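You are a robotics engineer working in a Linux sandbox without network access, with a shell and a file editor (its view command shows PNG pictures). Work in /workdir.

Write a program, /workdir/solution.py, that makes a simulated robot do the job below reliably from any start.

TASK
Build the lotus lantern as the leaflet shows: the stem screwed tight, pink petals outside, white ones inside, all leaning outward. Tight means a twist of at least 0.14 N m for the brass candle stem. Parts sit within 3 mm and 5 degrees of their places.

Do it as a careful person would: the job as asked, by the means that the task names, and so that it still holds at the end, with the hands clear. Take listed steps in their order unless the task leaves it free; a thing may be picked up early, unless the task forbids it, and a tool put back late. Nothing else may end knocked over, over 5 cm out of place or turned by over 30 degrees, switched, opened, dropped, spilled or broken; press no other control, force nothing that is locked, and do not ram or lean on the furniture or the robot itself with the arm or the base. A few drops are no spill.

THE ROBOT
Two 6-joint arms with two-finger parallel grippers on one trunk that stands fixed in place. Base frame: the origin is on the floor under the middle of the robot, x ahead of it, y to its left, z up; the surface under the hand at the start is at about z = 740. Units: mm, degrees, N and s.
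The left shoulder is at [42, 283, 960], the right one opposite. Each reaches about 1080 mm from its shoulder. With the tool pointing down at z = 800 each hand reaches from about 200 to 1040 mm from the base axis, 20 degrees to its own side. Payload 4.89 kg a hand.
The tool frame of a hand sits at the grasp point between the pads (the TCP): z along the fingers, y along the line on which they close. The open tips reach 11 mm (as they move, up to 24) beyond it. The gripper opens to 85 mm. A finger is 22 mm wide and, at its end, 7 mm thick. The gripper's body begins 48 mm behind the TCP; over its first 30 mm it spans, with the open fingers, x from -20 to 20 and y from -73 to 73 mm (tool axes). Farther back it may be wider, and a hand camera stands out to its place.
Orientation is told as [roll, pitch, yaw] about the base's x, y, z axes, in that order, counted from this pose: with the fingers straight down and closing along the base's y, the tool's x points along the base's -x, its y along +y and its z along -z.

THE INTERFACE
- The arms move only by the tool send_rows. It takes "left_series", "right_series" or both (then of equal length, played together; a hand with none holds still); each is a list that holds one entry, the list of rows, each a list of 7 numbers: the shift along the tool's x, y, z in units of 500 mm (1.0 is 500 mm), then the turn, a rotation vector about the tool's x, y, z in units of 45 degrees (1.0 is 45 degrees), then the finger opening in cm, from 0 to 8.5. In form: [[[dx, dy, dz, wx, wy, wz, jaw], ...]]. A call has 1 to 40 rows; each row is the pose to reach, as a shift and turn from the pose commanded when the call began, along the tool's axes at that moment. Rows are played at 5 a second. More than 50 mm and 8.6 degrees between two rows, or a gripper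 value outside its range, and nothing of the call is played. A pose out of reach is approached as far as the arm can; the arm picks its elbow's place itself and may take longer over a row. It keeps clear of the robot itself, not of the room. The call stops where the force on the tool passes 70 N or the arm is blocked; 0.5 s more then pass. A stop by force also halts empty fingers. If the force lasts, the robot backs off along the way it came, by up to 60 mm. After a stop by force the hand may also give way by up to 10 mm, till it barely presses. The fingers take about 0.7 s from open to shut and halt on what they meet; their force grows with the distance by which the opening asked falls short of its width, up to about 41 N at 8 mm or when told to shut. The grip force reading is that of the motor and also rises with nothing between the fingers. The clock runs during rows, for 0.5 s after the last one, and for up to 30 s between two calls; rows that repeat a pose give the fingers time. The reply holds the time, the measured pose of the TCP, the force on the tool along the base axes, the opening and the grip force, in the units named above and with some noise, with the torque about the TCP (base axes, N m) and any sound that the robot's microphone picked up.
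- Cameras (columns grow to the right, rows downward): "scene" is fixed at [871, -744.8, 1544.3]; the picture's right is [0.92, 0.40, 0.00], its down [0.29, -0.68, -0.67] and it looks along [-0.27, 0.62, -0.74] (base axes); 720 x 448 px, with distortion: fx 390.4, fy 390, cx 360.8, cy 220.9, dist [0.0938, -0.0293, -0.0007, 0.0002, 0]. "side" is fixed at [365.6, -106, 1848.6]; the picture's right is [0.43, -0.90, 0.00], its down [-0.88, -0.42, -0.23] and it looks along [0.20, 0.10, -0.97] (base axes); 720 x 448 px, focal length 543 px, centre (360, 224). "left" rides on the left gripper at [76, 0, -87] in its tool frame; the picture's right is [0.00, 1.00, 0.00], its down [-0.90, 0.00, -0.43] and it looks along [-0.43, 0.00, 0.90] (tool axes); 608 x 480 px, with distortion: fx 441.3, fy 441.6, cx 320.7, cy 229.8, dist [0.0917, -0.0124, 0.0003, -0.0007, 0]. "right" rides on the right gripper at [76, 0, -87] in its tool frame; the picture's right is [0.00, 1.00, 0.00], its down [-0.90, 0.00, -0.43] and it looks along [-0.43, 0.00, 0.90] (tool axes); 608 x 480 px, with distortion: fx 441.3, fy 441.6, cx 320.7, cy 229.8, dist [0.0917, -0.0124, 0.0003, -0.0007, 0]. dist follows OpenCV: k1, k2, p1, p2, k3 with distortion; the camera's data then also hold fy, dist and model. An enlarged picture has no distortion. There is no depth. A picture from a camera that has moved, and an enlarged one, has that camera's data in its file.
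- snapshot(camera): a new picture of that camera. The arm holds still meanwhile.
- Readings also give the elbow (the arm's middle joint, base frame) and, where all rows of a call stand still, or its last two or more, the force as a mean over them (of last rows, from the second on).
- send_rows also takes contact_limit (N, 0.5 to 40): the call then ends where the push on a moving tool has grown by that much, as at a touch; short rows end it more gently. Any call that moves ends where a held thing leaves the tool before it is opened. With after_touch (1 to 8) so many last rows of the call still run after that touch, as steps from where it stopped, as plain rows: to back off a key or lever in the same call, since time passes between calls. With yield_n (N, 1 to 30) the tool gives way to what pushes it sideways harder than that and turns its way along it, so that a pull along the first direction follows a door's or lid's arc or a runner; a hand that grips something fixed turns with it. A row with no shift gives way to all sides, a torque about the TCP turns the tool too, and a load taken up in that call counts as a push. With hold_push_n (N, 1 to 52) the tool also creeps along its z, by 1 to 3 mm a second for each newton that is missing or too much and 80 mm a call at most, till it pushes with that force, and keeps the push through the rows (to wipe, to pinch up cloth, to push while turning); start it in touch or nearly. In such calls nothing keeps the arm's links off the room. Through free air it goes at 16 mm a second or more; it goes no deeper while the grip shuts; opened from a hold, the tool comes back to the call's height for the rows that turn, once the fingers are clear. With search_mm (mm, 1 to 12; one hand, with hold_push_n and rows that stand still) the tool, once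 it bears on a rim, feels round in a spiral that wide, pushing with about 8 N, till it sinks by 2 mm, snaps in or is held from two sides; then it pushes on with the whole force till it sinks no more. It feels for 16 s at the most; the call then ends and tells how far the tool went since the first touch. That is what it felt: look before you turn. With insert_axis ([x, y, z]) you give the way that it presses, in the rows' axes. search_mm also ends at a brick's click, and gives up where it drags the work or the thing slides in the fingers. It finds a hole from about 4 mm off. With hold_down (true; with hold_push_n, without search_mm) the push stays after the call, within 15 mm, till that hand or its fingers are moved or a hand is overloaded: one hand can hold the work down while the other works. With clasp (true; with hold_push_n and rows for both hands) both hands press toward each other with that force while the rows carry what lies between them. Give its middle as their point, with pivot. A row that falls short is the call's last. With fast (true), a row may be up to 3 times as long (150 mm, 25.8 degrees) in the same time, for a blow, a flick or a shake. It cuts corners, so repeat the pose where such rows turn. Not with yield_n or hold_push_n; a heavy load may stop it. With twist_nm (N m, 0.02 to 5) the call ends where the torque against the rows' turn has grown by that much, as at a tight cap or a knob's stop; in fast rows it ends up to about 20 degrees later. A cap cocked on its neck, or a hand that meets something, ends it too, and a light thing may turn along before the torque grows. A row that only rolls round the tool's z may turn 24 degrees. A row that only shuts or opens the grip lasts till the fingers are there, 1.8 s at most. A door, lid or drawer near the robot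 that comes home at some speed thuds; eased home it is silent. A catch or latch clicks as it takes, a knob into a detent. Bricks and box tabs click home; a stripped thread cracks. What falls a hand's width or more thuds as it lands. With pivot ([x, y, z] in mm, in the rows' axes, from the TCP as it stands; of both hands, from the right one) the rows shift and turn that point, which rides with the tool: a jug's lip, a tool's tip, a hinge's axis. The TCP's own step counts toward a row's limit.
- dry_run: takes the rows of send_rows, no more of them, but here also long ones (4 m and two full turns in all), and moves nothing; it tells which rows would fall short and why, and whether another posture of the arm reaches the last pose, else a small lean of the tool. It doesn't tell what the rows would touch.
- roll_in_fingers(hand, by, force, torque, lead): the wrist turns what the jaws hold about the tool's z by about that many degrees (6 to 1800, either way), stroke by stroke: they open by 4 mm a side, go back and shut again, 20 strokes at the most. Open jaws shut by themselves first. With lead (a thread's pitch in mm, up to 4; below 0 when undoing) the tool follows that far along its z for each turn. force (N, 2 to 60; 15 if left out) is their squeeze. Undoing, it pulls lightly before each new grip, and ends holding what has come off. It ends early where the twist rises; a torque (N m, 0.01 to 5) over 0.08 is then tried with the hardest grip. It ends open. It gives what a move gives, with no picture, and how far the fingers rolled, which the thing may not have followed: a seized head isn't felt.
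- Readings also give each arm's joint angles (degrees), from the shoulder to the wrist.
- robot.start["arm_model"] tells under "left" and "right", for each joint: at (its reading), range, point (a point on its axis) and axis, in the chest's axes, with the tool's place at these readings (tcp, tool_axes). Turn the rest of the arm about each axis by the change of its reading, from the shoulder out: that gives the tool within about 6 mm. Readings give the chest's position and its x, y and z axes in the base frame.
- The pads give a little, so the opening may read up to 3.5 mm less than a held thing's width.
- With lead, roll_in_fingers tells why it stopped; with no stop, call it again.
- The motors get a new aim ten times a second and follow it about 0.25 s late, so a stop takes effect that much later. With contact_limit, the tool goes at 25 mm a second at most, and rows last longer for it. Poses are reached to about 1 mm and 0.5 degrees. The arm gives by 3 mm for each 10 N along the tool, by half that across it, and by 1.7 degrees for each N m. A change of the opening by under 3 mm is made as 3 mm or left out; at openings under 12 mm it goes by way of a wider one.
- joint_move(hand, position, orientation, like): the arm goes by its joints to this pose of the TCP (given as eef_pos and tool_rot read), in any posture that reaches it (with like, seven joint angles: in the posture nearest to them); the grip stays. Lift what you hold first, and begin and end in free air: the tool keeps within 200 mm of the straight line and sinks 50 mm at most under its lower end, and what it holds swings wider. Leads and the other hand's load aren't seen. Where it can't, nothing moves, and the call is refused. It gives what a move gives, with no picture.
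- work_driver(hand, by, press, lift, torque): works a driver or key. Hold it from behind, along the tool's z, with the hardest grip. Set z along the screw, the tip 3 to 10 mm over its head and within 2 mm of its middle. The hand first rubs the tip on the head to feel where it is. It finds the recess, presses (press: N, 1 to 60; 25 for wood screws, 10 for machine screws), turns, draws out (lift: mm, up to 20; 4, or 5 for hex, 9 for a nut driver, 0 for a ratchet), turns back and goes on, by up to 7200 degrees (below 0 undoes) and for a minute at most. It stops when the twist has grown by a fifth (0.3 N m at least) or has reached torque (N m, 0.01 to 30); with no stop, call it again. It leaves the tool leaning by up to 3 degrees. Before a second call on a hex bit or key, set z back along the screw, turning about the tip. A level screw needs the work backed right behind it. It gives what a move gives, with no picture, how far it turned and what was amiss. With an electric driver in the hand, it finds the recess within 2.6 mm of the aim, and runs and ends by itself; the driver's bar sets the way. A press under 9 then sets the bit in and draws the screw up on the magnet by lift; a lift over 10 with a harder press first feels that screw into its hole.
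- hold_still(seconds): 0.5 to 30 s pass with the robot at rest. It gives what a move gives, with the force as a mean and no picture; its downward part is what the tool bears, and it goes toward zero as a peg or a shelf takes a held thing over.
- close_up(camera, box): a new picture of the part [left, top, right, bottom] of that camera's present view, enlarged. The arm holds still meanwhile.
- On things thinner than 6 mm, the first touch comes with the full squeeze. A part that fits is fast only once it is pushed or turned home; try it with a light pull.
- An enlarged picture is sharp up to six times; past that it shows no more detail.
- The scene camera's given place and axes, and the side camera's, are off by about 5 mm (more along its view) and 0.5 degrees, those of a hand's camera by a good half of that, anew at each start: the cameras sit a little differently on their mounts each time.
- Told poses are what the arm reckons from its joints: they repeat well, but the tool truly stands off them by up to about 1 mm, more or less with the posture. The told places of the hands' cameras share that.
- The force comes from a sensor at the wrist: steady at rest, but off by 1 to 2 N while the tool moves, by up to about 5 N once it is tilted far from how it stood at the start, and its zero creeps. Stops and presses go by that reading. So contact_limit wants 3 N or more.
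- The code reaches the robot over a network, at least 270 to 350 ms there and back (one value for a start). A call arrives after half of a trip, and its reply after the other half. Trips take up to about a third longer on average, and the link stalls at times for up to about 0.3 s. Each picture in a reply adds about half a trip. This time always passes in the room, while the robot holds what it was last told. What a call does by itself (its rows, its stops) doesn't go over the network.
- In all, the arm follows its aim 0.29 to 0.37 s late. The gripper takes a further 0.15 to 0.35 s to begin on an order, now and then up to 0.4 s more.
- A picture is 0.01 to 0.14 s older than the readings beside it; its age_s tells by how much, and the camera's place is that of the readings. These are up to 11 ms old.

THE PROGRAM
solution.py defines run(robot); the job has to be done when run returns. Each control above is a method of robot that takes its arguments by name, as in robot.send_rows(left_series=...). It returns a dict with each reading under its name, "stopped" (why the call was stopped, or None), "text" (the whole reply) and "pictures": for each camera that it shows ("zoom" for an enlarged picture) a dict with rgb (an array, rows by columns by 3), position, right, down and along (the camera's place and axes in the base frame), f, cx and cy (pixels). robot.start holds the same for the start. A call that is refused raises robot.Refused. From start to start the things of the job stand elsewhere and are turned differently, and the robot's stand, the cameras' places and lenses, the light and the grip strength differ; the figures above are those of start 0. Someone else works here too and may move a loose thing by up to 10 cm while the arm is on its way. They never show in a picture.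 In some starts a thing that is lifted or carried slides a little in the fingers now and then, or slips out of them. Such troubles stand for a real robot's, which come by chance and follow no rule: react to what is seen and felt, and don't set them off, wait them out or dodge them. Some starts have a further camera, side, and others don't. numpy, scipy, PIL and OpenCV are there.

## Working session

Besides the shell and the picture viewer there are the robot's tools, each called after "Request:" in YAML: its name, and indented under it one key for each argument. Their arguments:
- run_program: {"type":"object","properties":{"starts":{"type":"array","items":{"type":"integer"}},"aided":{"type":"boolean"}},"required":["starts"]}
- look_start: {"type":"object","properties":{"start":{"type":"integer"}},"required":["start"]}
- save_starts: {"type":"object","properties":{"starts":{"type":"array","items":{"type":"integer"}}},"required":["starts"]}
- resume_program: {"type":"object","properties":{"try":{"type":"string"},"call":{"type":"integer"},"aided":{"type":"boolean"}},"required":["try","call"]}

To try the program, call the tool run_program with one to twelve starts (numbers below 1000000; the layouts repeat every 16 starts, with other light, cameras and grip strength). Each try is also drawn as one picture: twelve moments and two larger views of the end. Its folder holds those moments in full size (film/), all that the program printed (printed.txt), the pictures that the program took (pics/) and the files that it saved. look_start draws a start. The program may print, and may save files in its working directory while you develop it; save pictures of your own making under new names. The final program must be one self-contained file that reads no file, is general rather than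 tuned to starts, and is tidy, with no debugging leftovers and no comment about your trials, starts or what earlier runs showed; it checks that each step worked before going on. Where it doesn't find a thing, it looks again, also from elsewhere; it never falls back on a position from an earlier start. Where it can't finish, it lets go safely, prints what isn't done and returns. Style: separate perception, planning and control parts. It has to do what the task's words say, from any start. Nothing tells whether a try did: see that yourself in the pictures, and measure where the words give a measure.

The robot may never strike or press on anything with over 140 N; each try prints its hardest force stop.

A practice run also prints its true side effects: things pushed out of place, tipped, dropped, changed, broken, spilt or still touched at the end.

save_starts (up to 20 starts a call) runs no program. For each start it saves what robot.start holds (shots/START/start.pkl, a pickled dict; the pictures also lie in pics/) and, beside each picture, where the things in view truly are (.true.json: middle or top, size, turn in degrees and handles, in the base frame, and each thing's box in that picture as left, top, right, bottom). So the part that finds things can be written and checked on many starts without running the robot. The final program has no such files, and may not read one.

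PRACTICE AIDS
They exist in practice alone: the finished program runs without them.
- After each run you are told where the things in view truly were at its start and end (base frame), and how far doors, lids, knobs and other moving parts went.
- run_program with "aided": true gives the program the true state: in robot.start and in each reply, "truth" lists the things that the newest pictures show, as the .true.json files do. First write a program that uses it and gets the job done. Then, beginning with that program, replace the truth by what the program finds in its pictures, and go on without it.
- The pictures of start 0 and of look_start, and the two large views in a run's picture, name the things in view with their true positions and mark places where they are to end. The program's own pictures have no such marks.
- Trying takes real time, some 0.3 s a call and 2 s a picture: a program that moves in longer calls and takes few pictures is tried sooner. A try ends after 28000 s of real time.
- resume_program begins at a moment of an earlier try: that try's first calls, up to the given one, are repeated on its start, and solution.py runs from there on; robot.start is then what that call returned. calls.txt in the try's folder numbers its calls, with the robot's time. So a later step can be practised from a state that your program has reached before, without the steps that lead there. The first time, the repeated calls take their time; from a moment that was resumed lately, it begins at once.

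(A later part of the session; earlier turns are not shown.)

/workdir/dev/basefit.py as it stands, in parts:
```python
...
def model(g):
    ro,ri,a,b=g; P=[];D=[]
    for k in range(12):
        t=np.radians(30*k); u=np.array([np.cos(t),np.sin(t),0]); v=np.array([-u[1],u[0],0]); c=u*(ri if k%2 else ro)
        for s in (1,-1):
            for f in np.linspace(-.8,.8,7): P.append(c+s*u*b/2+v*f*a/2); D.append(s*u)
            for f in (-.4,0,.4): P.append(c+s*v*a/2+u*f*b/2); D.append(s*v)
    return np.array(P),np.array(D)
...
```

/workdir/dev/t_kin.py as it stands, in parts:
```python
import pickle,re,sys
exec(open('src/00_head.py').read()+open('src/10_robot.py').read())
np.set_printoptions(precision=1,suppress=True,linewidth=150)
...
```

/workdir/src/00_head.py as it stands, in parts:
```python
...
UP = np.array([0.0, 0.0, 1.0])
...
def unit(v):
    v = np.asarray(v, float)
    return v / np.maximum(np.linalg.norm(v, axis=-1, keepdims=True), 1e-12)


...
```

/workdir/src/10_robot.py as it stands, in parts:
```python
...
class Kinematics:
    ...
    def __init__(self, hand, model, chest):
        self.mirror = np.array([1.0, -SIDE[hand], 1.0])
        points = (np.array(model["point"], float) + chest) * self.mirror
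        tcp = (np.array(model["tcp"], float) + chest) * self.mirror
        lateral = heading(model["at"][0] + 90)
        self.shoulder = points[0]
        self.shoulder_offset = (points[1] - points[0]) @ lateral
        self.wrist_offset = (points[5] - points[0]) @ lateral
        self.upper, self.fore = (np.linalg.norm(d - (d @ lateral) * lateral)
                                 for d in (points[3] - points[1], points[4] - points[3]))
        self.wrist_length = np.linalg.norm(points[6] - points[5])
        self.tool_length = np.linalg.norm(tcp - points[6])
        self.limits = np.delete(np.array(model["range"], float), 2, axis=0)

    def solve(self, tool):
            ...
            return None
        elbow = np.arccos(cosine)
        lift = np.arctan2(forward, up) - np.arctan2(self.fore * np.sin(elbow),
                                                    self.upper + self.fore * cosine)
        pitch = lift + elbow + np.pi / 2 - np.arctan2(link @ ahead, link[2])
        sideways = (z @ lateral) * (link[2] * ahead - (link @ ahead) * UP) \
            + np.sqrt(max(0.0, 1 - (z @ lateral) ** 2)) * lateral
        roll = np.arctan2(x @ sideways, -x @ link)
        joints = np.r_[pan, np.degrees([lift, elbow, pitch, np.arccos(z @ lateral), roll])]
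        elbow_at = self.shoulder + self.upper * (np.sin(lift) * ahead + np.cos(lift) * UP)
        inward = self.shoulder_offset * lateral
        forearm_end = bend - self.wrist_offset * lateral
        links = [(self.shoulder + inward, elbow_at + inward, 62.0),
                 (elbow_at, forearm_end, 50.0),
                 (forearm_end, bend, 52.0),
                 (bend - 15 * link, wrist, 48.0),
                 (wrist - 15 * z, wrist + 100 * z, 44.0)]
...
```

View /workdir/v/a.png

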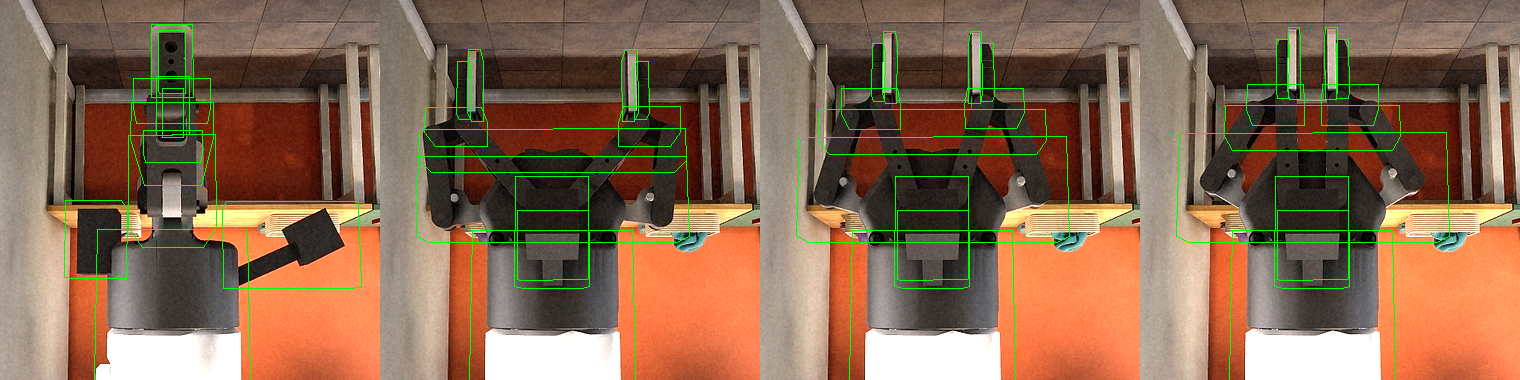

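```bash
cd /workdir; python3 - <<'EOF'
import re
s=open('src/10_robot.py').read()
s=s.replace("""        self.wrist_length = np.linalg.norm(points[6] - points[5])
        self.tool_length = np.linalg.norm(tcp - points[6])
""","""        self.wrist_length = abs((tcp - points[5]) @ (np.array(model["axis"][5]) * self.mirror))
        self.tool_length = abs((tcp - points[5]) @ (np.array(model["axis"][6]) * self.mirror))
""")
open('src/10_robot.py','w').write(s)
EOF
python3 dev/t_kin.py | tail -10; python3 - <<'EOF'
import pickle,cv2,numpy as np
v=pickle.load(open('runs/008_start29/survey.pkl','rb'))
cv2.imwrite('v/a.png',np.vstack([np.hstack([v[i][1]['rgb'][:,:,::-1] for i in (5,4)]),np.hstack([cv2.imread('runs/004_start3/%s.png'%n) for n in ('li0','te1')])]))
EOF
```

```text
bl [ 0.1  0.1 -0.1 -0.1 -0.   0.1]
bl [ 0. -0.  0.  0.  0.  0.]
bl [-0.   0.  -0.2 -0.1  0.  -0.3]
bl [ 0.   0.  -0.1 -0.1 -0.1 -1.2]
bl [ 0.   0.  -0.  -0.   0.   2.4]
br [-0.   0.  -0.  -0.1 -0.   0.1]
br [ 0.  -0.  -0.  -0.   0.   0.1]
br [ 0.  -0.  -0.  -0.   0.1  2.1]
br [-0.  -0.  -0.  -0.   0.1 -1. ]
br [ 0.   0.  -0.  -0.   0.1  1.7]
```

View /workdir/v/a.png

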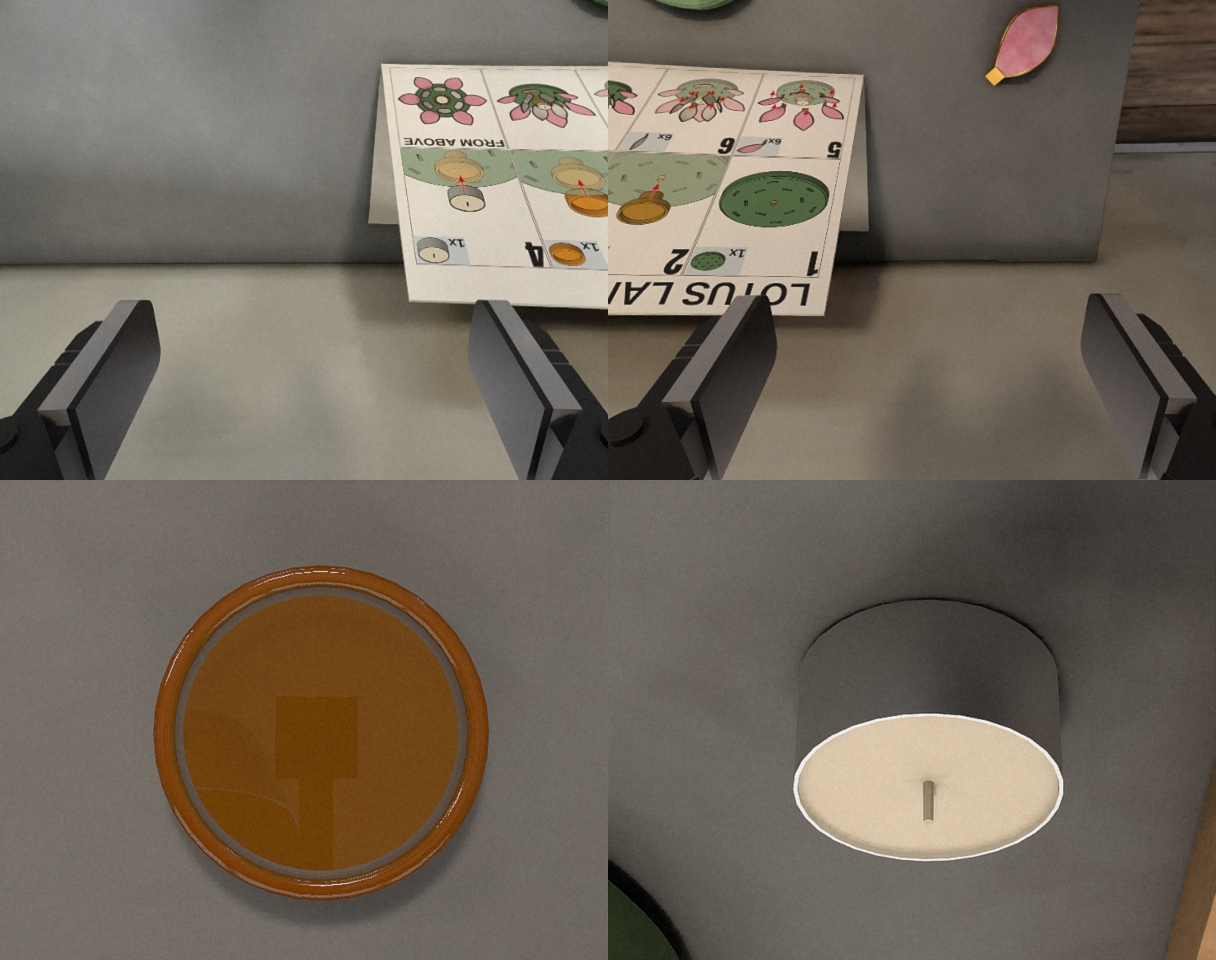

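```bash
cd /workdir; python3 - <<'EOF'
s=open('src/10_robot.py').read()
s=s.replace("""        sideways = (z @ lateral) * (link[2] * ahead - (link @ ahead) * UP) \\
            + np.sqrt(max(0.0, 1 - (z @ lateral) ** 2)) * lateral
""","""        swing = np.arccos(z @ lateral)
        sideways = np.sin(swing) * lateral - np.cos(swing) * unit(z - (z @ lateral) * lateral)
""").replace("pitch, np.arccos(z @ lateral), roll","pitch, swing, roll")
open('src/10_robot.py','w').write(s)
EOF
python3 dev/t_kin.py | tail -4; cat > dev/dims.py <<'EOF'
import pickle,cv2,numpy as np
np.set_printoptions(precision=1,suppress=True,linewidth=170)
v=pickle.load(open('runs/008_start29/survey.pkl','rb'))
def ray(p,u,w):
    if 'dist' in p:
        K=np.array([[p['f'],0,p['cx']],[0,p['fy'],p['cy']],[0,0,1]]); x,y=cv2.undistortPoints(np.array([[[u,w]]],float),K,p['dist'])[0,0]
    else: x,y=(u-p['cx'])/p['f'],(w-p['cy'])/p['f']
    return p['position'],p['along']+x*p['right']+y*p['down']
def hit(r,n,d): return r[0]+r[1]*(d-r[0]@n)/(r[1]@n)
Z=np.array([0,0,1.]); R,L=v[5][1],v[4][1]
a=hit(ray(R,382,64),Z,740); b=hit(ray(L,255,74),Z,740); t=(b-a)/np.linalg.norm(b-a)
print(a,b,np.linalg.norm(a-b)); print('top',hit(ray(R,408,301),t,a@t)-a,hit(ray(L,217,316),t,b@t)-b,'rear',hit(ray(R,369,223),Z,740)-a,hit(ray(L,260,231),Z,740)-b,'wall',hit(ray(R,200,264),Z,740),hit(ray(L,400,261),Z,740))
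# racks
for st,idx in (('008_start29',(2,3)),('007_start22',(2,3))):
  v=pickle.load(open('runs/%s/survey.pkl'%st,'rb'))
  for i in idx:
    p=v[i][1]; im=p['rgb'].astype(float); m=((im[...,0]-im[...,2])/(im[...,0]+im[...,2])>.25)&(im[...,0]>130)&(im[...,1]>im[...,2]*1.2)
    m=cv2.morphologyEx(m.astype(np.uint8),cv2.MORPH_OPEN,np.ones((7,7))); c=max(cv2.findContours(m,cv2.RETR_EXTERNAL,cv2.CHAIN_APPROX_NONE)[0],key=cv2.contourArea)[:,0]
    P=np.array([hit(ray(p,*q),Z,760) for q in c]); print(st,i,cv2.minAreaRect(P[:,:2].astype(np.float32)))
for f,z,c in (('runs/004_start3/li0',756,(321,252)),('runs/004_start3/te0',760,None),('runs/002_start0/stem0',776,(288,250))):
    p=pickle.load(open(f+'.pkl','rb'))[0]; im=p['rgb'].astype(np.float32)
    if c is None:
        m=im[...,2]>150; n,l,s,cc=cv2.connectedComponentsWithStats(m.astype(np.uint8)); c=cc[l[240,304] or l[260,330]]
    k=(p['position'][2]-3-z)/p['f']; pol=cv2.warpPolar(im,(220,180),c,220,cv2.INTER_LINEAR); g=np.linalg.norm(np.gradient(pol,axis=1),axis=2).mean(0)
    print(f,[(round(r*k,2),int(g[r])) for r in range(60,218) if g[r]>g[r-1] and g[r]>g[r+1] and g[r]>3])
p=pickle.load(open('runs/002_start0/stem1.pkl','rb'))[0]; X=np.array([1.,0,0])
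print('stem side',[hit(ray(p,290,w),X,x)[2].round(1) for w,x in ((221,451-27.5),(177,451-27.5),(414,451+27.5),(376,451+24.3),(116,451-13))], 'foot',hit(ray(p,220,170),X,451),hit(ray(p,362,170),X,451))
p=pickle.load(open('runs/004_start3/te1.pkl','rb'))[0]
print('tea',[hit(ray(p,320,w),X,x)[2].round(1) for w,x in ((119,555-19),(234,555-19),(380,555+19),(303,555),(341,555))])
EOF
python3 dev/dims.py
```

```text
br [ 0.  -0.  -0.  -0.   0.   0.1]
br [ 0.  -0.  -0.  -0.   0.1  0.1]
br [-0.  -0.  -0.  -0.   0.1  0.1]
br [ 0.   0.  -0.  -0.   0.1  0. ]
[ 694.  -261.3  740. ] [704.7 156.  740. ] 417.40058311900873
top [159.8  -4.1 249.4] [160.2  -4.1 251.4] rear [192.2  -6.7   0. ] [192.9  -5.3   0. ] wall [ 944.9 -493.9  740. ] [941.7 337.5 740. ]
008_start29 2 ((477.41436767578125, 266.95062255859375), (152.97300720214844, 218.9164581298828), 0.4133584201335907)
008_start29 3 ((477.9024658203125, -292.30133056640625), (195.34979248046875, 155.17352294921875), 89.61698150634766)
007_start22 2 ((515.6686401367188, 220.400146484375), (187.27354431152344, 219.98526000976562), 0.09015455096960068)
007_start22 3 ((514.5863037109375, -336.523193359375), (190.92137145996094, 199.7540740966797), 0.16833728551864624)
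runs/004_start3/li0 [(np.float64(19.33), 15), (np.float64(20.73), 17), (np.float64(21.15), 15), (np.float64(21.57), 10), (np.float64(22.41), 9), (np.float64(22.69), 18), (np.float64(23.39), 27)]
runs/004_start3/te0 [(np.float64(18.02), 11), (np.float64(18.44), 35), (np.float64(19.13), 106)]
runs/002_start0/stem0 [(np.float64(22.68), 11), (np.float64(23.31), 49), (np.float64(24.26), 82), (np.float64(27.41), 73)]
stem side [np.float64(776.4), np.float64(767.3), np.float64(776.5), np.float64(770.2), np.float64(740.1)] foot [ 451.  -266.6  741.3] [ 451.  -240.6  741.2]
tea [np.float64(740.9), np.float64(760.8), np.float64(760.9), np.float64(759.4), np.float64(765.8)]/workdir/dev/dims.py:17: RuntimeWarning: invalid value encountered in divide
  p=v[i][1]; im=p['rgb'].astype(float); m=((im[...,0]-im[...,2])/(im[...,0]+im[...,2])>.25)&(im[...,0]>130)&(im[...,1]>im[...,2]*1.2)
```

```bash
cd /workdir; ls; ls dev src runs; cat src/00_head.py
```

```text
dev
pics
runs
shots
solution.py
src
start0
v
dev:
basefit.py
dims.py
e1.py
e2.py
e3.py
e4.py
e5.py
explib.py
mont.py
ortho.py
pink.pkl
shapefit.py
t_kin.py
white.pkl

runs:
002_start0
003_start3
004_start3
005_start0
006_start0
007_start17
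007_start18
007_start22
007_start23
008_start16
008_start19
008_start20
008_start21
008_start24
008_start25
008_start26
008_start27
008_start28
008_start29
008_start30
008_start31

src:
00_head.py
10_robot.py
"""Build the lotus lantern with two arms.

The order is the leaflet's: stem screwed onto the base, liner into the stem, tealight into
the liner, six pink petals into the outer slots, six white petals into the inner slots.

The file has five parts: geometry, models of the robot and the parts, perception, planning
and control.  Lengths are in mm and angles in degrees.  A pose is a 4 x 4 matrix, in the
robot's base frame unless its name says otherwise.
"""
import itertools
from dataclasses import dataclass, field

import cv2
import numpy as np
from scipy import ndimage
from scipy.spatial.transform import Rotation

cv2.setNumThreads(1)


# ======================================================================================
# Geometry
# ======================================================================================

UP = np.array([0.0, 0.0, 1.0])
TOOL_DOWN = np.diag([-1.0, 1.0, -1.0])


def unit(v):
    v = np.asarray(v, float)
    return v / np.maximum(np.linalg.norm(v, axis=-1, keepdims=True), 1e-12)


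def wrap(angle, period=360.0):
    return (angle + period / 2) % period - period / 2


def heading(degrees):
    return np.array([np.cos(np.radians(degrees)), np.sin(np.radians(degrees)), 0.0])


def azimuth(v):
    return float(np.degrees(np.arctan2(v[1], v[0])))


def angle_between(a, b):
    return float(np.degrees(np.arccos(np.clip(unit(a) @ unit(b), -1, 1))))


def turn(vector):
    """Rotation matrix of a rotation vector."""
    return cv2.Rodrigues(np.radians(np.asarray(vector, float)))[0]


def turn_vector(rotation):
    return Rotation.from_matrix(rotation).as_rotvec(degrees=True)


def turn_x(angle):
    return turn([angle, 0, 0])


def turn_y(angle):
    return turn([0, angle, 0])


def turn_z(angle):
    return turn([0, 0, angle])


def pose_of(position=(0, 0, 0), rotation=np.eye(3)):
    pose = np.eye(4)
    pose[:3, :3], pose[:3, 3] = rotation, position
    return pose


def inverse(pose):
    return pose_of(-pose[:3, :3].T @ pose[:3, 3], pose[:3, :3].T)


def transform(pose, points):
    return np.asarray(points, float) @ pose[:3, :3].T + pose[:3, 3]


def shifted(pose, offset):
    return pose_of(pose[:3, 3] + offset, pose[:3, :3])


def backed(pose, distance):
    """The pose drawn back along its own z axis."""
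    return shifted(pose, -distance * pose[:3, 2])


def turned_about(pose, rotation, point):
    return pose_of(point + rotation @ (pose[:3, 3] - point), rotation @ pose[:3, :3])


def gap_between(a, b):
    """Distance and angle between two poses."""
    cosine = (np.trace(a[:3, :3].T @ b[:3, :3]) - 1) / 2
    return (float(np.linalg.norm(a[:3, 3] - b[:3, 3])),
            float(np.degrees(np.arccos(np.clip(cosine, -1, 1)))))


def blend(a, b, share):
    step = turn_vector(a[:3, :3].T @ b[:3, :3])
    return pose_of(a[:3, 3] + share * (b[:3, 3] - a[:3, 3]), a[:3, :3] @ turn(share * step))


def circle(radius, z=0.0, count=48):
    angles = np.linspace(0, 2 * np.pi, count, endpoint=False)
    return np.c_[radius * np.cos(angles), radius * np.sin(angles), np.full(count, z)]


def grid(*axes):
    return np.stack(np.meshgrid(*axes, indexing="ij"), -1).reshape(-1, len(axes))


def span(low, high, step):
    return np.linspace(low, high, max(2, int(np.ceil(abs(high - low) / step)) + 1))


def box_corners(low, high):
    return grid(*zip(low, high))


def segment_distances(points, a, b):
    share = np.clip((points - a) @ (b - a) / max((b - a) @ (b - a), 1e-9), 0, 1)
    return np.linalg.norm(points - a - share[:, None] * (b - a), axis=1)
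```

```bash
cd /workdir; cat src/10_robot.py; cat dev/explib.py; cat dev/e5.py
```

```text
# ======================================================================================
# Models: the robot
# ======================================================================================

HANDS = ("left", "right")
SIDE = {"left": 1.0, "right": -1.0}
OTHER = {"left": "right", "right": "left"}
WIDE_OPEN = 85.0
CAMERA_MOUNT = pose_of([76.2, 0.0, -86.1], turn_y(-25.5) @ turn_z(90))


def finger_reach(opening):
    """How far the fingertips stand beyond the TCP; the linkage swings them out as it shuts."""
    return float(np.sqrt(57.5 ** 2 - (opening / 2 - 5.5) ** 2) - 33.0)


def finger_boxes(opening):
    """Pads, finger backs and knuckles as (low corner, high corner) in the tool frame."""
    tip, inner = finger_reach(opening), opening / 2
    one_side = [((-11, inner, tip - 38), (11, inner + 7, tip)),
                ((-7, inner + 7, tip - 38), (7, inner + 14, tip - 6)),
                ((-19, inner - 2, tip - 52), (19, inner + 30, tip - 37))]
    mirrored = [((lo[0], -hi[1], lo[2]), (hi[0], -lo[1], hi[2])) for lo, hi in one_side]
    return np.array(one_side + mirrored, float)


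def gripper_boxes(opening):
    """The whole hand: fingers, linkage, body, camera and connector."""
    tip, outer = finger_reach(opening), min(opening / 2 + 42, 75)
    body = [((-20, -outer, tip - 68), (20, outer, tip - 50)),
            ((-21, -75, -100), (21, 75, tip - 66)),
            ((-39, -42, -200), (39, 42, -98)),
            ((30, -16, -128), (104, 16, -80)),
            ((-59, -22, -122), (-28, 22, -80))]
    return np.concatenate([finger_boxes(opening), np.array(body, float)])


class Kinematics:
    """Closed-form inverse kinematics of one arm in its working posture (elbow up).

    The left arm is the mirror image of the right one, so both are solved as a right arm."""

    def __init__(self, hand, model, chest):
        self.mirror = np.array([1.0, -SIDE[hand], 1.0])
        points = (np.array(model["point"], float) + chest) * self.mirror
        tcp = (np.array(model["tcp"], float) + chest) * self.mirror
        lateral = heading(model["at"][0] + 90)
        self.shoulder = points[0]
        self.shoulder_offset = (points[1] - points[0]) @ lateral
        self.wrist_offset = (points[5] - points[0]) @ lateral
        self.upper, self.fore = (np.linalg.norm(d - (d @ lateral) * lateral)
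                                 for d in (points[3] - points[1], points[4] - points[3]))
        self.wrist_length = abs((tcp - points[5]) @ (np.array(model["axis"][5]) * self.mirror))
        self.tool_length = abs((tcp - points[5]) @ (np.array(model["axis"][6]) * self.mirror))
        self.limits = np.delete(np.array(model["range"], float), 2, axis=0)

    def solve(self, tool):
        """The six joint angles and the links as (end, end, radius); None when out of reach."""
        x, z = tool[:3, 0] * self.mirror, tool[:3, 2] * self.mirror
        wrist = tool[:3, 3] * self.mirror - self.tool_length * z
        offset = wrist - self.shoulder
        radius = np.hypot(offset[0], offset[1])
        if radius < self.wrist_offset + 20:
            return None
        pan = azimuth(offset) - np.degrees(np.arcsin(self.wrist_offset / radius))
        ahead, lateral = heading(pan), heading(pan + 90)
        link = unit(z @ ahead * UP - z[2] * ahead)
        bend = wrist - self.wrist_length * link
        forward, up = (bend - self.shoulder) @ ahead, bend[2] - self.shoulder[2]
        cosine = ((forward ** 2 + up ** 2 - self.upper ** 2 - self.fore ** 2)
                  / (2 * self.upper * self.fore))
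        if abs(cosine) >= 1:
            return None
        elbow = np.arccos(cosine)
        lift = np.arctan2(forward, up) - np.arctan2(self.fore * np.sin(elbow),
                                                    self.upper + self.fore * cosine)
        pitch = lift + elbow + np.pi / 2 - np.arctan2(link @ ahead, link[2])
        swing = np.arccos(z @ lateral)
        sideways = np.sin(swing) * lateral - np.cos(swing) * unit(z - (z @ lateral) * lateral)
        roll = np.arctan2(x @ sideways, -x @ link)
        joints = np.r_[pan, np.degrees([lift, elbow, pitch, swing, roll])]
        elbow_at = self.shoulder + self.upper * (np.sin(lift) * ahead + np.cos(lift) * UP)
        inward = self.shoulder_offset * lateral
        forearm_end = bend - self.wrist_offset * lateral
        links = [(self.shoulder + inward, elbow_at + inward, 62.0),
                 (elbow_at, forearm_end, 50.0),
                 (forearm_end, bend, 52.0),
                 (bend - 15 * link, wrist, 48.0),
                 (wrist - 15 * z, wrist + 100 * z, 44.0)]
        return joints, [(a * self.mirror, b * self.mirror, r) for a, b, r in links]

    def joint_margin(self, joints):
        """Degrees left to the nearest joint limit, a stretched elbow or a flat wrist."""
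        return min(np.min(joints - self.limits[:, 0]), np.min(self.limits[:, 1] - joints),
                   joints[2] - 14, joints[4] - 22, 158 - joints[4])

import numpy as np, cv2, pickle, time
from scipy.spatial.transform import Rotation as Rot
R0=np.diag([-1.,1.,-1.])
def rpy2R(a): return Rot.from_euler('xyz',a,degrees=True).as_matrix()@R0
def R2rpy(R): return Rot.from_matrix(R@R0).as_euler('xyz',degrees=True)
def unit(v): v=np.array(v,float); return v/np.linalg.norm(v)
CAMP=np.array([76.,0,-87]); CAMR=np.array([[0,1,0],[-0.9025,0,-0.4305],[-0.4305,0,0.9025]]).T
class Arm:
    def __init__(s,robot,hand,r):
        s.robot=robot; s.hand=hand; s.sync(r); s.jaw=min(85,r[hand+'_width'])
    def sync(s,r):
        s.p=np.array(r[s.hand+'_eef_pos'],float); s.R=rpy2R(r[s.hand+'_tool_rot']); s.r=r
    def rows(s,p,R,jaw,step=45,ang=8):
        d=s.R.T@(np.array(p)-s.p); w=Rot.from_matrix(s.R.T@R).as_rotvec(degrees=True)
        n=int(max(1,np.ceil(np.linalg.norm(d)/step),np.ceil(np.linalg.norm(w)/ang)))
        return [list(map(float,[*(d*k/n/500),*(w*k/n/45),jaw/10])) for k in range(1,n+1)]
    def go(s,p,R=None,jaw=None,step=45,ang=8,hold=0,**kw):
        R=s.R if R is None else R; jaw=s.jaw if jaw is None else jaw
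        rows=s.rows(p,R,jaw,step,ang); rows+= [rows[-1]]*hold
        r=s.robot.send_rows(**{s.hand+'_series':[rows]},**kw)
        s.jaw=jaw
        s.r=r
        err=np.linalg.norm(np.array(r[s.hand+'_eef_pos'])-p)
        if r['stopped'] or err>5:
            print('STOP',r['stopped'],err); s.sync(r)
        else: s.p=np.array(p,float); s.R=R
        return r
def look_pose(target,direction,dist,downhint):
    z=unit(direction); y=unit(np.array(downhint)-z*np.dot(downhint,z)); x=np.cross(y,z)
    Rc=np.array([x,y,z]).T; R=Rc@np.linalg.inv(CAMR); R=Rot.from_matrix(R).as_matrix()
    return np.array(target)-z*dist-R@CAMP,R
def project(pic,P):
    d=np.atleast_2d(P)-pic['position']; z=d@pic['along']; x=d@pic['right']/z; y=d@pic['down']/z
    if 'dist' in pic:
        k1,k2,p1,p2,k3=pic['dist']; r2=x*x+y*y; g=1+k1*r2+k2*r2*r2+k3*r2**3
        x,y=x*g+2*p1*x*y+p2*(r2+2*x*x),y*g+p1*(r2+2*y*y)+2*p2*x*y
    return np.c_[pic['cx']+pic['f']*x,pic['cy']+pic.get('fy',pic['f'])*y]
def save(name,pic,extra=None):
    cv2.imwrite(name+'.png',pic['rgb'][:,:,::-1]); pickle.dump((pic,extra),open(name+'.pkl','wb'))
def run(robot):
    s=robot.start
    L=Arm(robot,'left',s); R=Arm(robot,'right',s)
    out=[]
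    for k,(x,b) in enumerate([(400,7),(540,12),(680,22)]):
        rows={}
        for A,y in ((L,230),(R,-330)):
            Q=rpy2R([0,25.5-b,0]); p=np.array([x,y,1280])-Q@CAMP
            rows[A.hand]=A.rows(p,Q,85); A.p=p; A.R=Q
        n=max(len(v) for v in rows.values())+1
        r=robot.send_rows(**{h+'_series':[v+[v[-1]]*(n-len(v))] for h,v in rows.items()})
        for A in (L,R):
            q=robot.snapshot(camera=A.hand)
            out.append((A.hand,q['pictures'][A.hand],r[A.hand+'_eef_pos'],r[A.hand+'_tool_rot']))
    pickle.dump(out,open('survey.pkl','wb'))
```

View /workdir/start0/pics/000_scene.png

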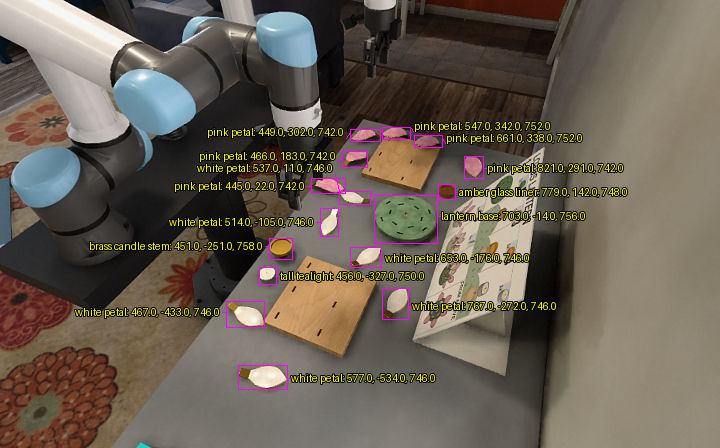

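```bash
cd /workdir; cat dev/shapefit.py; echo -------; cat dev/basefit.py; ls runs/004_start3 runs/002_start0 | tr '\n' ' '
```

```text
import sys,pickle,numpy as np,cv2
sys.path.insert(0,'dev')
from explib import *
from scipy.optimize import least_squares
from scipy.ndimage import map_coordinates, gaussian_filter1d
from scipy.interpolate import CubicSpline
N=20
def init_shape(kind):
    t=np.linspace(0,1,201)
    if kind=='pink':
        th=np.radians(np.interp(t,[0,.1,.25,.5,.7,1],[0,35,58,62,55,32])); L=88; w=np.interp(t,[0,.12,.28,.42,.57,.72,.86,1],[7,14.5,22,25,25.5,22,13,1])
    else:
        th=np.radians(np.interp(t,[0,.3,.55,1],[0,26,24,0])); L=75; w=np.interp(t,[0,.12,.28,.42,.57,.72,.86,1],[7,12,17.5,19.5,19.5,16.5,10,1])
    y=np.cumsum(np.sin(th))*L/201; z=20+np.cumsum(np.cos(th))*L/201
    return np.c_[w,y,z][::10]
def Rm(ax,a): return Rot.from_euler(ax,a,degrees=True).as_matrix()
def nrm(v): return v/np.linalg.norm(v,axis=-1,keepdims=True)
def model_edges(V,r,h,tab,cam):
    """points (petal frame), 3D direction toward the blue side, class"""
    P=[];D=[];K=[]
    f=np.array([.2,.5,.8])[None,:,None]
    for sx in (1,-1):
        A=V*[sx,1,1]
        C=(A[:-1,None]*(1-f)+A[1:,None]*f).reshape(-1,3); T=np.repeat(nrm(np.diff(A,axis=0)),3,0)
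        n=nrm(np.c_[0*T[:,0],T[:,2],-T[:,1]]); v=nrm(cam-C); c=(n*v).sum(1); n=n*np.sign(c)[:,None]
        u=np.cross(n,T); u*=-np.sign(u[:,0]*sx)[:,None]
        m=nrm(np.cross(v,T)); m*=np.sign((m*u).sum(1))[:,None]
        sil=(m*n).sum(1)*r>h
        inner=np.where(sil[:,None],C+r*m,C+np.sqrt(r*r-h*h)*u+h*n)
        ok=np.abs(c)>0.25
        P+=[inner,C-r*m]; D+=[m,-m]; K+=[np.where(ok,0,-1),np.where(np.abs(c)>0.1,1,-1)]
    a,b,l=tab[0]/2,tab[1]/2,tab[2]
    def edge(p,q,n1,n2,k):
        p,q,n1,n2=map(np.array,(p,q,n1,n2)); X=p+(q-p)*np.linspace(.15,.85,k)[:,None]; v=nrm(cam-X)
        s=(v@n1)*(v@n2)<0; m=nrm(np.cross(v,q-p)); m*=np.sign(m@(n1+n2))[:,None]
        P.append(X);D.append(m);K.append(np.where(s,2,-1))
    for sx in (1,-1):
        for sy in (1,-1): edge([sx*a,sy*b,0],[sx*a,sy*b,l],[sx,0,0],[0,sy,0],8)
        edge([sx*a,-b,0],[sx*a,b,0],[sx,0,0],[0,0,-1],3)
        edge([-a,sx*b,0],[a,sx*b,0],[0,sx,0],[0,0,-1],8)
    # tip cap
    X=V[-1]*[0,1,1]+np.zeros((1,3)); v=nrm(cam-X); m=nrm(np.cross(v,[1,0,0])); m*=np.sign(m@(V[-1]-V[-2]))[:,None]
    P.append(X+r*m);D.append(m);K.append(np.array([1]))
    return np.vstack(P),np.vstack(D),np.concatenate(K)
def search(B,uv,n,L):
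    s=np.arange(-L-2,L+2.01,.5); t=np.c_[-n[:,1],n[:,0]]
    prof=0
    for o in (-1,0,1):
        q=uv[:,None]+s[None,:,None]*n[:,None]+o*t[:,None]
        prof=prof+map_coordinates(B,[q[...,1],q[...,0]],order=1,mode='nearest')/3
    g=gaussian_filter1d(prof,1.5,axis=1,order=1)*2
    sc=g*np.exp(-(s/L)**2*.5); sc[:,:4]=-1e9; sc[:,-4:]=-1e9
    i=sc.argmax(1); j=np.arange(len(i)); a,b,c=g[j,i-1],g[j,i],g[j,i+1]
    d=np.clip(.5*(a-c)/np.minimum(a-2*b+c,-1e-6),-1,1)
    return s[i]+d*.5,b
def fit(kind,sets,out):
    V0=init_shape(kind); views=[]; poses=[]
    ctr=np.array([0,69/2-1.75,75/2]) if kind=='pink' else np.array([0,25/2-1.75,93/2])
    for k,(files,c,yaw,phi,zmin) in enumerate(sets):
        R=Rm('z',yaw)@Rm('x',phi); poses.append((R,np.array(c)-R@ctr))
        for f in files:
            pic=pickle.load(open(f+'.pkl','rb'))[0]; views.append((k,pic,f,zmin))
    nP=len(poses); nV=len(views)
    x=np.r_[V0.ravel(),1.5,1.1,15,3.5,20,np.zeros(6+6*nP+3*nV)]
    nS=V0.size
    def unpack(x):
        V=x[:nS].reshape(-1,3); r,h=x[nS:nS+2]; tab=x[nS+2:nS+5]; he=x[nS+5:nS+11]; dp=x[nS+11:nS+11+6*nP].reshape(-1,6); dv=x[nS+11+6*nP:].reshape(-1,3)
        return V,r,min(h,r*.98),tab,he,dp,dv
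    def proj(x,i,full=False):
        V,r,h,tab,he,dp,dv=unpack(x); k,pic,f,zmin=views[i]
        Rc=np.c_[pic['right'],pic['down'],pic['along']]; pc=pic['position']+Rc@he[:3]+dv[i]; Rc=Rc@Rot.from_rotvec(he[3:]/100).as_matrix()
        R=poses[k][0]@Rot.from_rotvec(dp[k,3:]/50).as_matrix(); t=poses[k][1]+dp[k,:3]
        P,D,K=model_edges(V,r,h,tab,R.T@(pc-t))
        pr=lambda P:(lambda c:c[:,:2]/c[:,2:]*pic['f']+[pic['cx'],pic['cy']])((P@R.T+t-pc)@Rc)
        uv=pr(P)
        if not full: return uv
        K=np.where((K==2)&(P[:,2]<zmin),-1,K)
        return uv,nrm(pr(P+.1*D)-uv),K
    for it,L in enumerate([25,25,16,16,10,10,6,6,4,4,3,3]):
        meas=[]
        for i,(k,pic,f,zmin) in enumerate(views):
            uv,n,K=proj(x,i,True); B=pic['rgb'][...,2].astype(float)
            d,g=search(B,uv,n,L); ok=(K>=0)&(g>np.where(K==0,15,4))&(uv.min(1)>5)&(uv[:,0]<600)&(uv[:,1]<474)
            if it<3: ok&=K==0
            meas.append((uv+d[:,None]*n,n,ok))
        def res(x):
            V,r,h,tab,he,dp,dv=unpack(x); out=[]
            for i,(q,n,ok) in enumerate(meas):
                e=((proj(x,i)-q)*n).sum(1)[ok]; s=max(.4,L/5); out.append(np.sign(e)*np.sqrt(2*np.log1p((e/s)**2/2))*s/.5)
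            seg=np.linalg.norm(np.diff(V[:,1:],axis=0),axis=1)
            out+=[np.diff(V,2,axis=0).ravel()*(4 if it<3 else .5),np.diff(seg)*20,(V-V0).ravel()*(3 if it<2 else .02),he[:3]/2,he[3:]/.5,dv.ravel()/(.12 if it>1 else .02),[V[0,1]*50,(V[0,2]-tab[2])*50],(x[nS:nS+5]-[1.5,1.1,15,3.5,20])*(30 if it<5 else .5),dp.ravel()*.02]
            return np.concatenate(out)
        sol=least_squares(res,x,max_nfev=4); x=sol.x
        e=np.concatenate([((proj(x,i)-q)*n).sum(1)[ok] for i,(q,n,ok) in enumerate(meas)]); print(L,len(e),np.median(np.abs(e)).round(3),flush=True)
    V,r,h,tab,he,dp,dv=unpack(x); np.set_printoptions(precision=2,suppress=True,linewidth=150)
    print(V.T,r,h,tab,'\nhe',he,'\ndv',dv.T)
    for k in range(nP):
        R=poses[k][0]@Rot.from_rotvec(dp[k,3:]/50).as_matrix(); t=poses[k][1]+dp[k,:3]
        print('pose',t,Rot.from_matrix(R).as_euler('xyz',degrees=True),'ctr',R@ctr+t,sets[k][1],'rim z',(V@R.T+t)[::2,2])
    pickle.dump((V,r,h,tab),open(out+'.pkl','wb'))
    ims=[]
    for i,(k,pic,f,zmin) in enumerate(views):
        uv,n,K=proj(x,i,True); im=pic['rgb'][:,:,::-1].copy()
        for p,kk in zip(uv,K):
            if kk>=0: cv2.circle(im,tuple((p*16).astype(int)),16,[(255,0,0),(0,255,0),(0,0,255)][kk],-1,cv2.LINE_AA,4)
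        cv2.imwrite('v/fit_%s.png'%f.split('/')[-1],im)
d='runs/004_start3/'
if sys.argv[1]=='pink':
    fit('pink',[([d+'ps%d'%i for i in range(6)],[571,306,781],-90,-4,13),([d+'pl0',d+'pl4'],[463,338,742],123,-48,-1),([d+'pr%d'%i for i in range(3)],[536,230,752],-62,-35,-1)],'dev/pink')
else:
    fit('white',[([d+'ws%d'%i for i in range(5)],[762,-362,792],-86,-4,13),([d+'wl%d'%i for i in (0,2,3,4)],[544,-539,746],-94,109,-1),([d+'wr%d'%i for i in range(3)],[643,-232,751],-27,94,-1)],'dev/white')
-------
import sys,pickle,numpy as np,cv2
sys.path.insert(0,'dev')
from explib import *
from scipy.optimize import least_squares
from scipy.ndimage import map_coordinates, gaussian_filter1d
np.set_printoptions(precision=2,suppress=True,linewidth=150)
def nrm(v): return v/np.linalg.norm(v,axis=-1,keepdims=True)
def search(B,uv,n,L):
    s=np.arange(-L-2,L+2.01,.5)
    q=uv[:,None]+s[None,:,None]*n[:,None]
    prof=map_coordinates(B,[q[...,1],q[...,0]],order=1,mode='nearest')
    g=gaussian_filter1d(prof,1.5,axis=1,order=1)*2
    sc=g*np.exp(-(s/L)**2*.5); sc[:,:4]=-1e9; sc[:,-4:]=-1e9
    i=sc.argmax(1); j=np.arange(len(i)); a,b,c=g[j,i-1],g[j,i],g[j,i+1]
    d=np.clip(.5*(a-c)/np.minimum(a-2*b+c,-1e-6),-1,1)
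    return s[i]+d*.5,b
def model(g):
    ro,ri,a,b=g; P=[];D=[]
    for k in range(12):
        t=np.radians(30*k); u=np.array([np.cos(t),np.sin(t),0]); v=np.array([-u[1],u[0],0]); c=u*(ri if k%2 else ro)
        for s in (1,-1):
            for f in np.linspace(-.8,.8,7): P.append(c+s*u*b/2+v*f*a/2); D.append(s*u)
            for f in (-.4,0,.4): P.append(c+s*v*a/2+u*f*b/2); D.append(s*v)
    return np.array(P),np.array(D)
for hand in 'lr':
    pics=[pickle.load(open('runs/005_start0/b%s%d.pkl'%(hand,i),'rb')) for i in range(10)]
    n=len(pics)
    x=np.r_[69,45.5,16.7,5,703,-14,760,96,np.zeros(6+6*n)]
    def proj(x,i,full=False):
        pic=pics[i][0]; he=x[8:14]; dv=x[14+6*i:20+6*i]
        Rc=np.c_[pic['right'],pic['down'],pic['along']]; pc=pic['position']+Rc@he[:3]+dv[:3]; Rc=Rot.from_rotvec(dv[3:],degrees=True).as_matrix()@Rc@Rot.from_rotvec(he[3:],degrees=True).as_matrix()
        R=Rot.from_euler('z',x[7],degrees=True).as_matrix(); P,D=model(x[:4])
        pr=lambda P:(lambda c:c[:,:2]/c[:,2:]*pic['f']+[pic['cx'],pic['cy']])((P@R.T+x[4:7]-pc)@Rc)
        uv=pr(P)
        return (uv,nrm(pr(P+.1*D)-uv)) if full else uv
    for L in [16,12,8,5,3,3,2]:
        meas=[]
        for i in range(n):
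            uv,nn=proj(x,i,True); d,g=search(pics[i][0]['rgb'][...,1].astype(float),uv,nn,L); meas.append((uv+nn*d[:,None],nn,g>8))
        def res(x):
            out=[]
            for i,(q,nn,ok) in enumerate(meas):
                e=((proj(x,i)-q)*nn).sum(1)[ok]; s=max(.3,L/6); out.append(np.sign(e)*np.sqrt(2*np.log1p((e/s)**2/2))*s/.4)
            dv=x[14:].reshape(-1,6)
            return np.concatenate(out+[dv[:,:3].ravel()/.3,dv[:,3:].ravel()/.05,(x[:4]-[69,45.5,16.7,5])*(30 if L>5 else .1)])
        x=least_squares(res,x,max_nfev=4).x
    e=np.concatenate([((proj(x,i)-q)*nn).sum(1)[ok] for i,(q,nn,ok) in enumerate(meas)])
    print(hand,np.median(np.abs(e)),x[:8],'he',x[8:14]); print(x[14:].reshape(-1,6).T)
    for pic,(pp,QQ) in pics[:3]:
        print(QQ.T@(pic['position']-pp),(QQ.T@np.c_[pic['right'],pic['down'],pic['along']]).T.ravel()*100)
runs/002_start0: base0.pkl base0.png base1.pkl base1.png calls.txt film film.png leaf.pkl leaf.png leaf0.pkl leaf0.png leaf1.pkl leaf1.png leaf2.pkl leaf2.png leaf3.pkl leaf3.png leaf_side.pkl leaf_side.png pics printed.txt solution.py stem0.pkl stem0.png stem1.pkl stem1.png  runs/004_start3: calls.txt film film.png li0.pkl li0.png li1.pkl li1.png pics pl0.pkl pl0.png pl1.pkl pl1.png pl2.pkl pl2.png pl3.pkl pl3.png pl4.pkl pl4.png pr0.pkl pr0.png pr1.pkl pr1.png pr2.pkl pr2.png printed.txt ps0.pkl ps0.png ps1.pkl ps1.png ps2.pkl ps2.png ps3.pkl ps3.png ps4.pkl ps4.png ps5.pkl ps5.png ps6.pkl ps6.png solution.py te0.pkl te0.png te1.pkl te1.png wl0.pkl wl0.png wl1.pkl wl1.png wl2.pkl wl2.png wl3.pkl wl3.png wl4.pkl wl4.png wr0.pkl wr0.png wr1.pkl wr1.png wr2.pkl wr2.png ws0.pkl ws0.png ws1.pkl ws1.png ws2.pkl ws2.png ws3.pkl ws3.png ws4.pkl ws4.png 
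```

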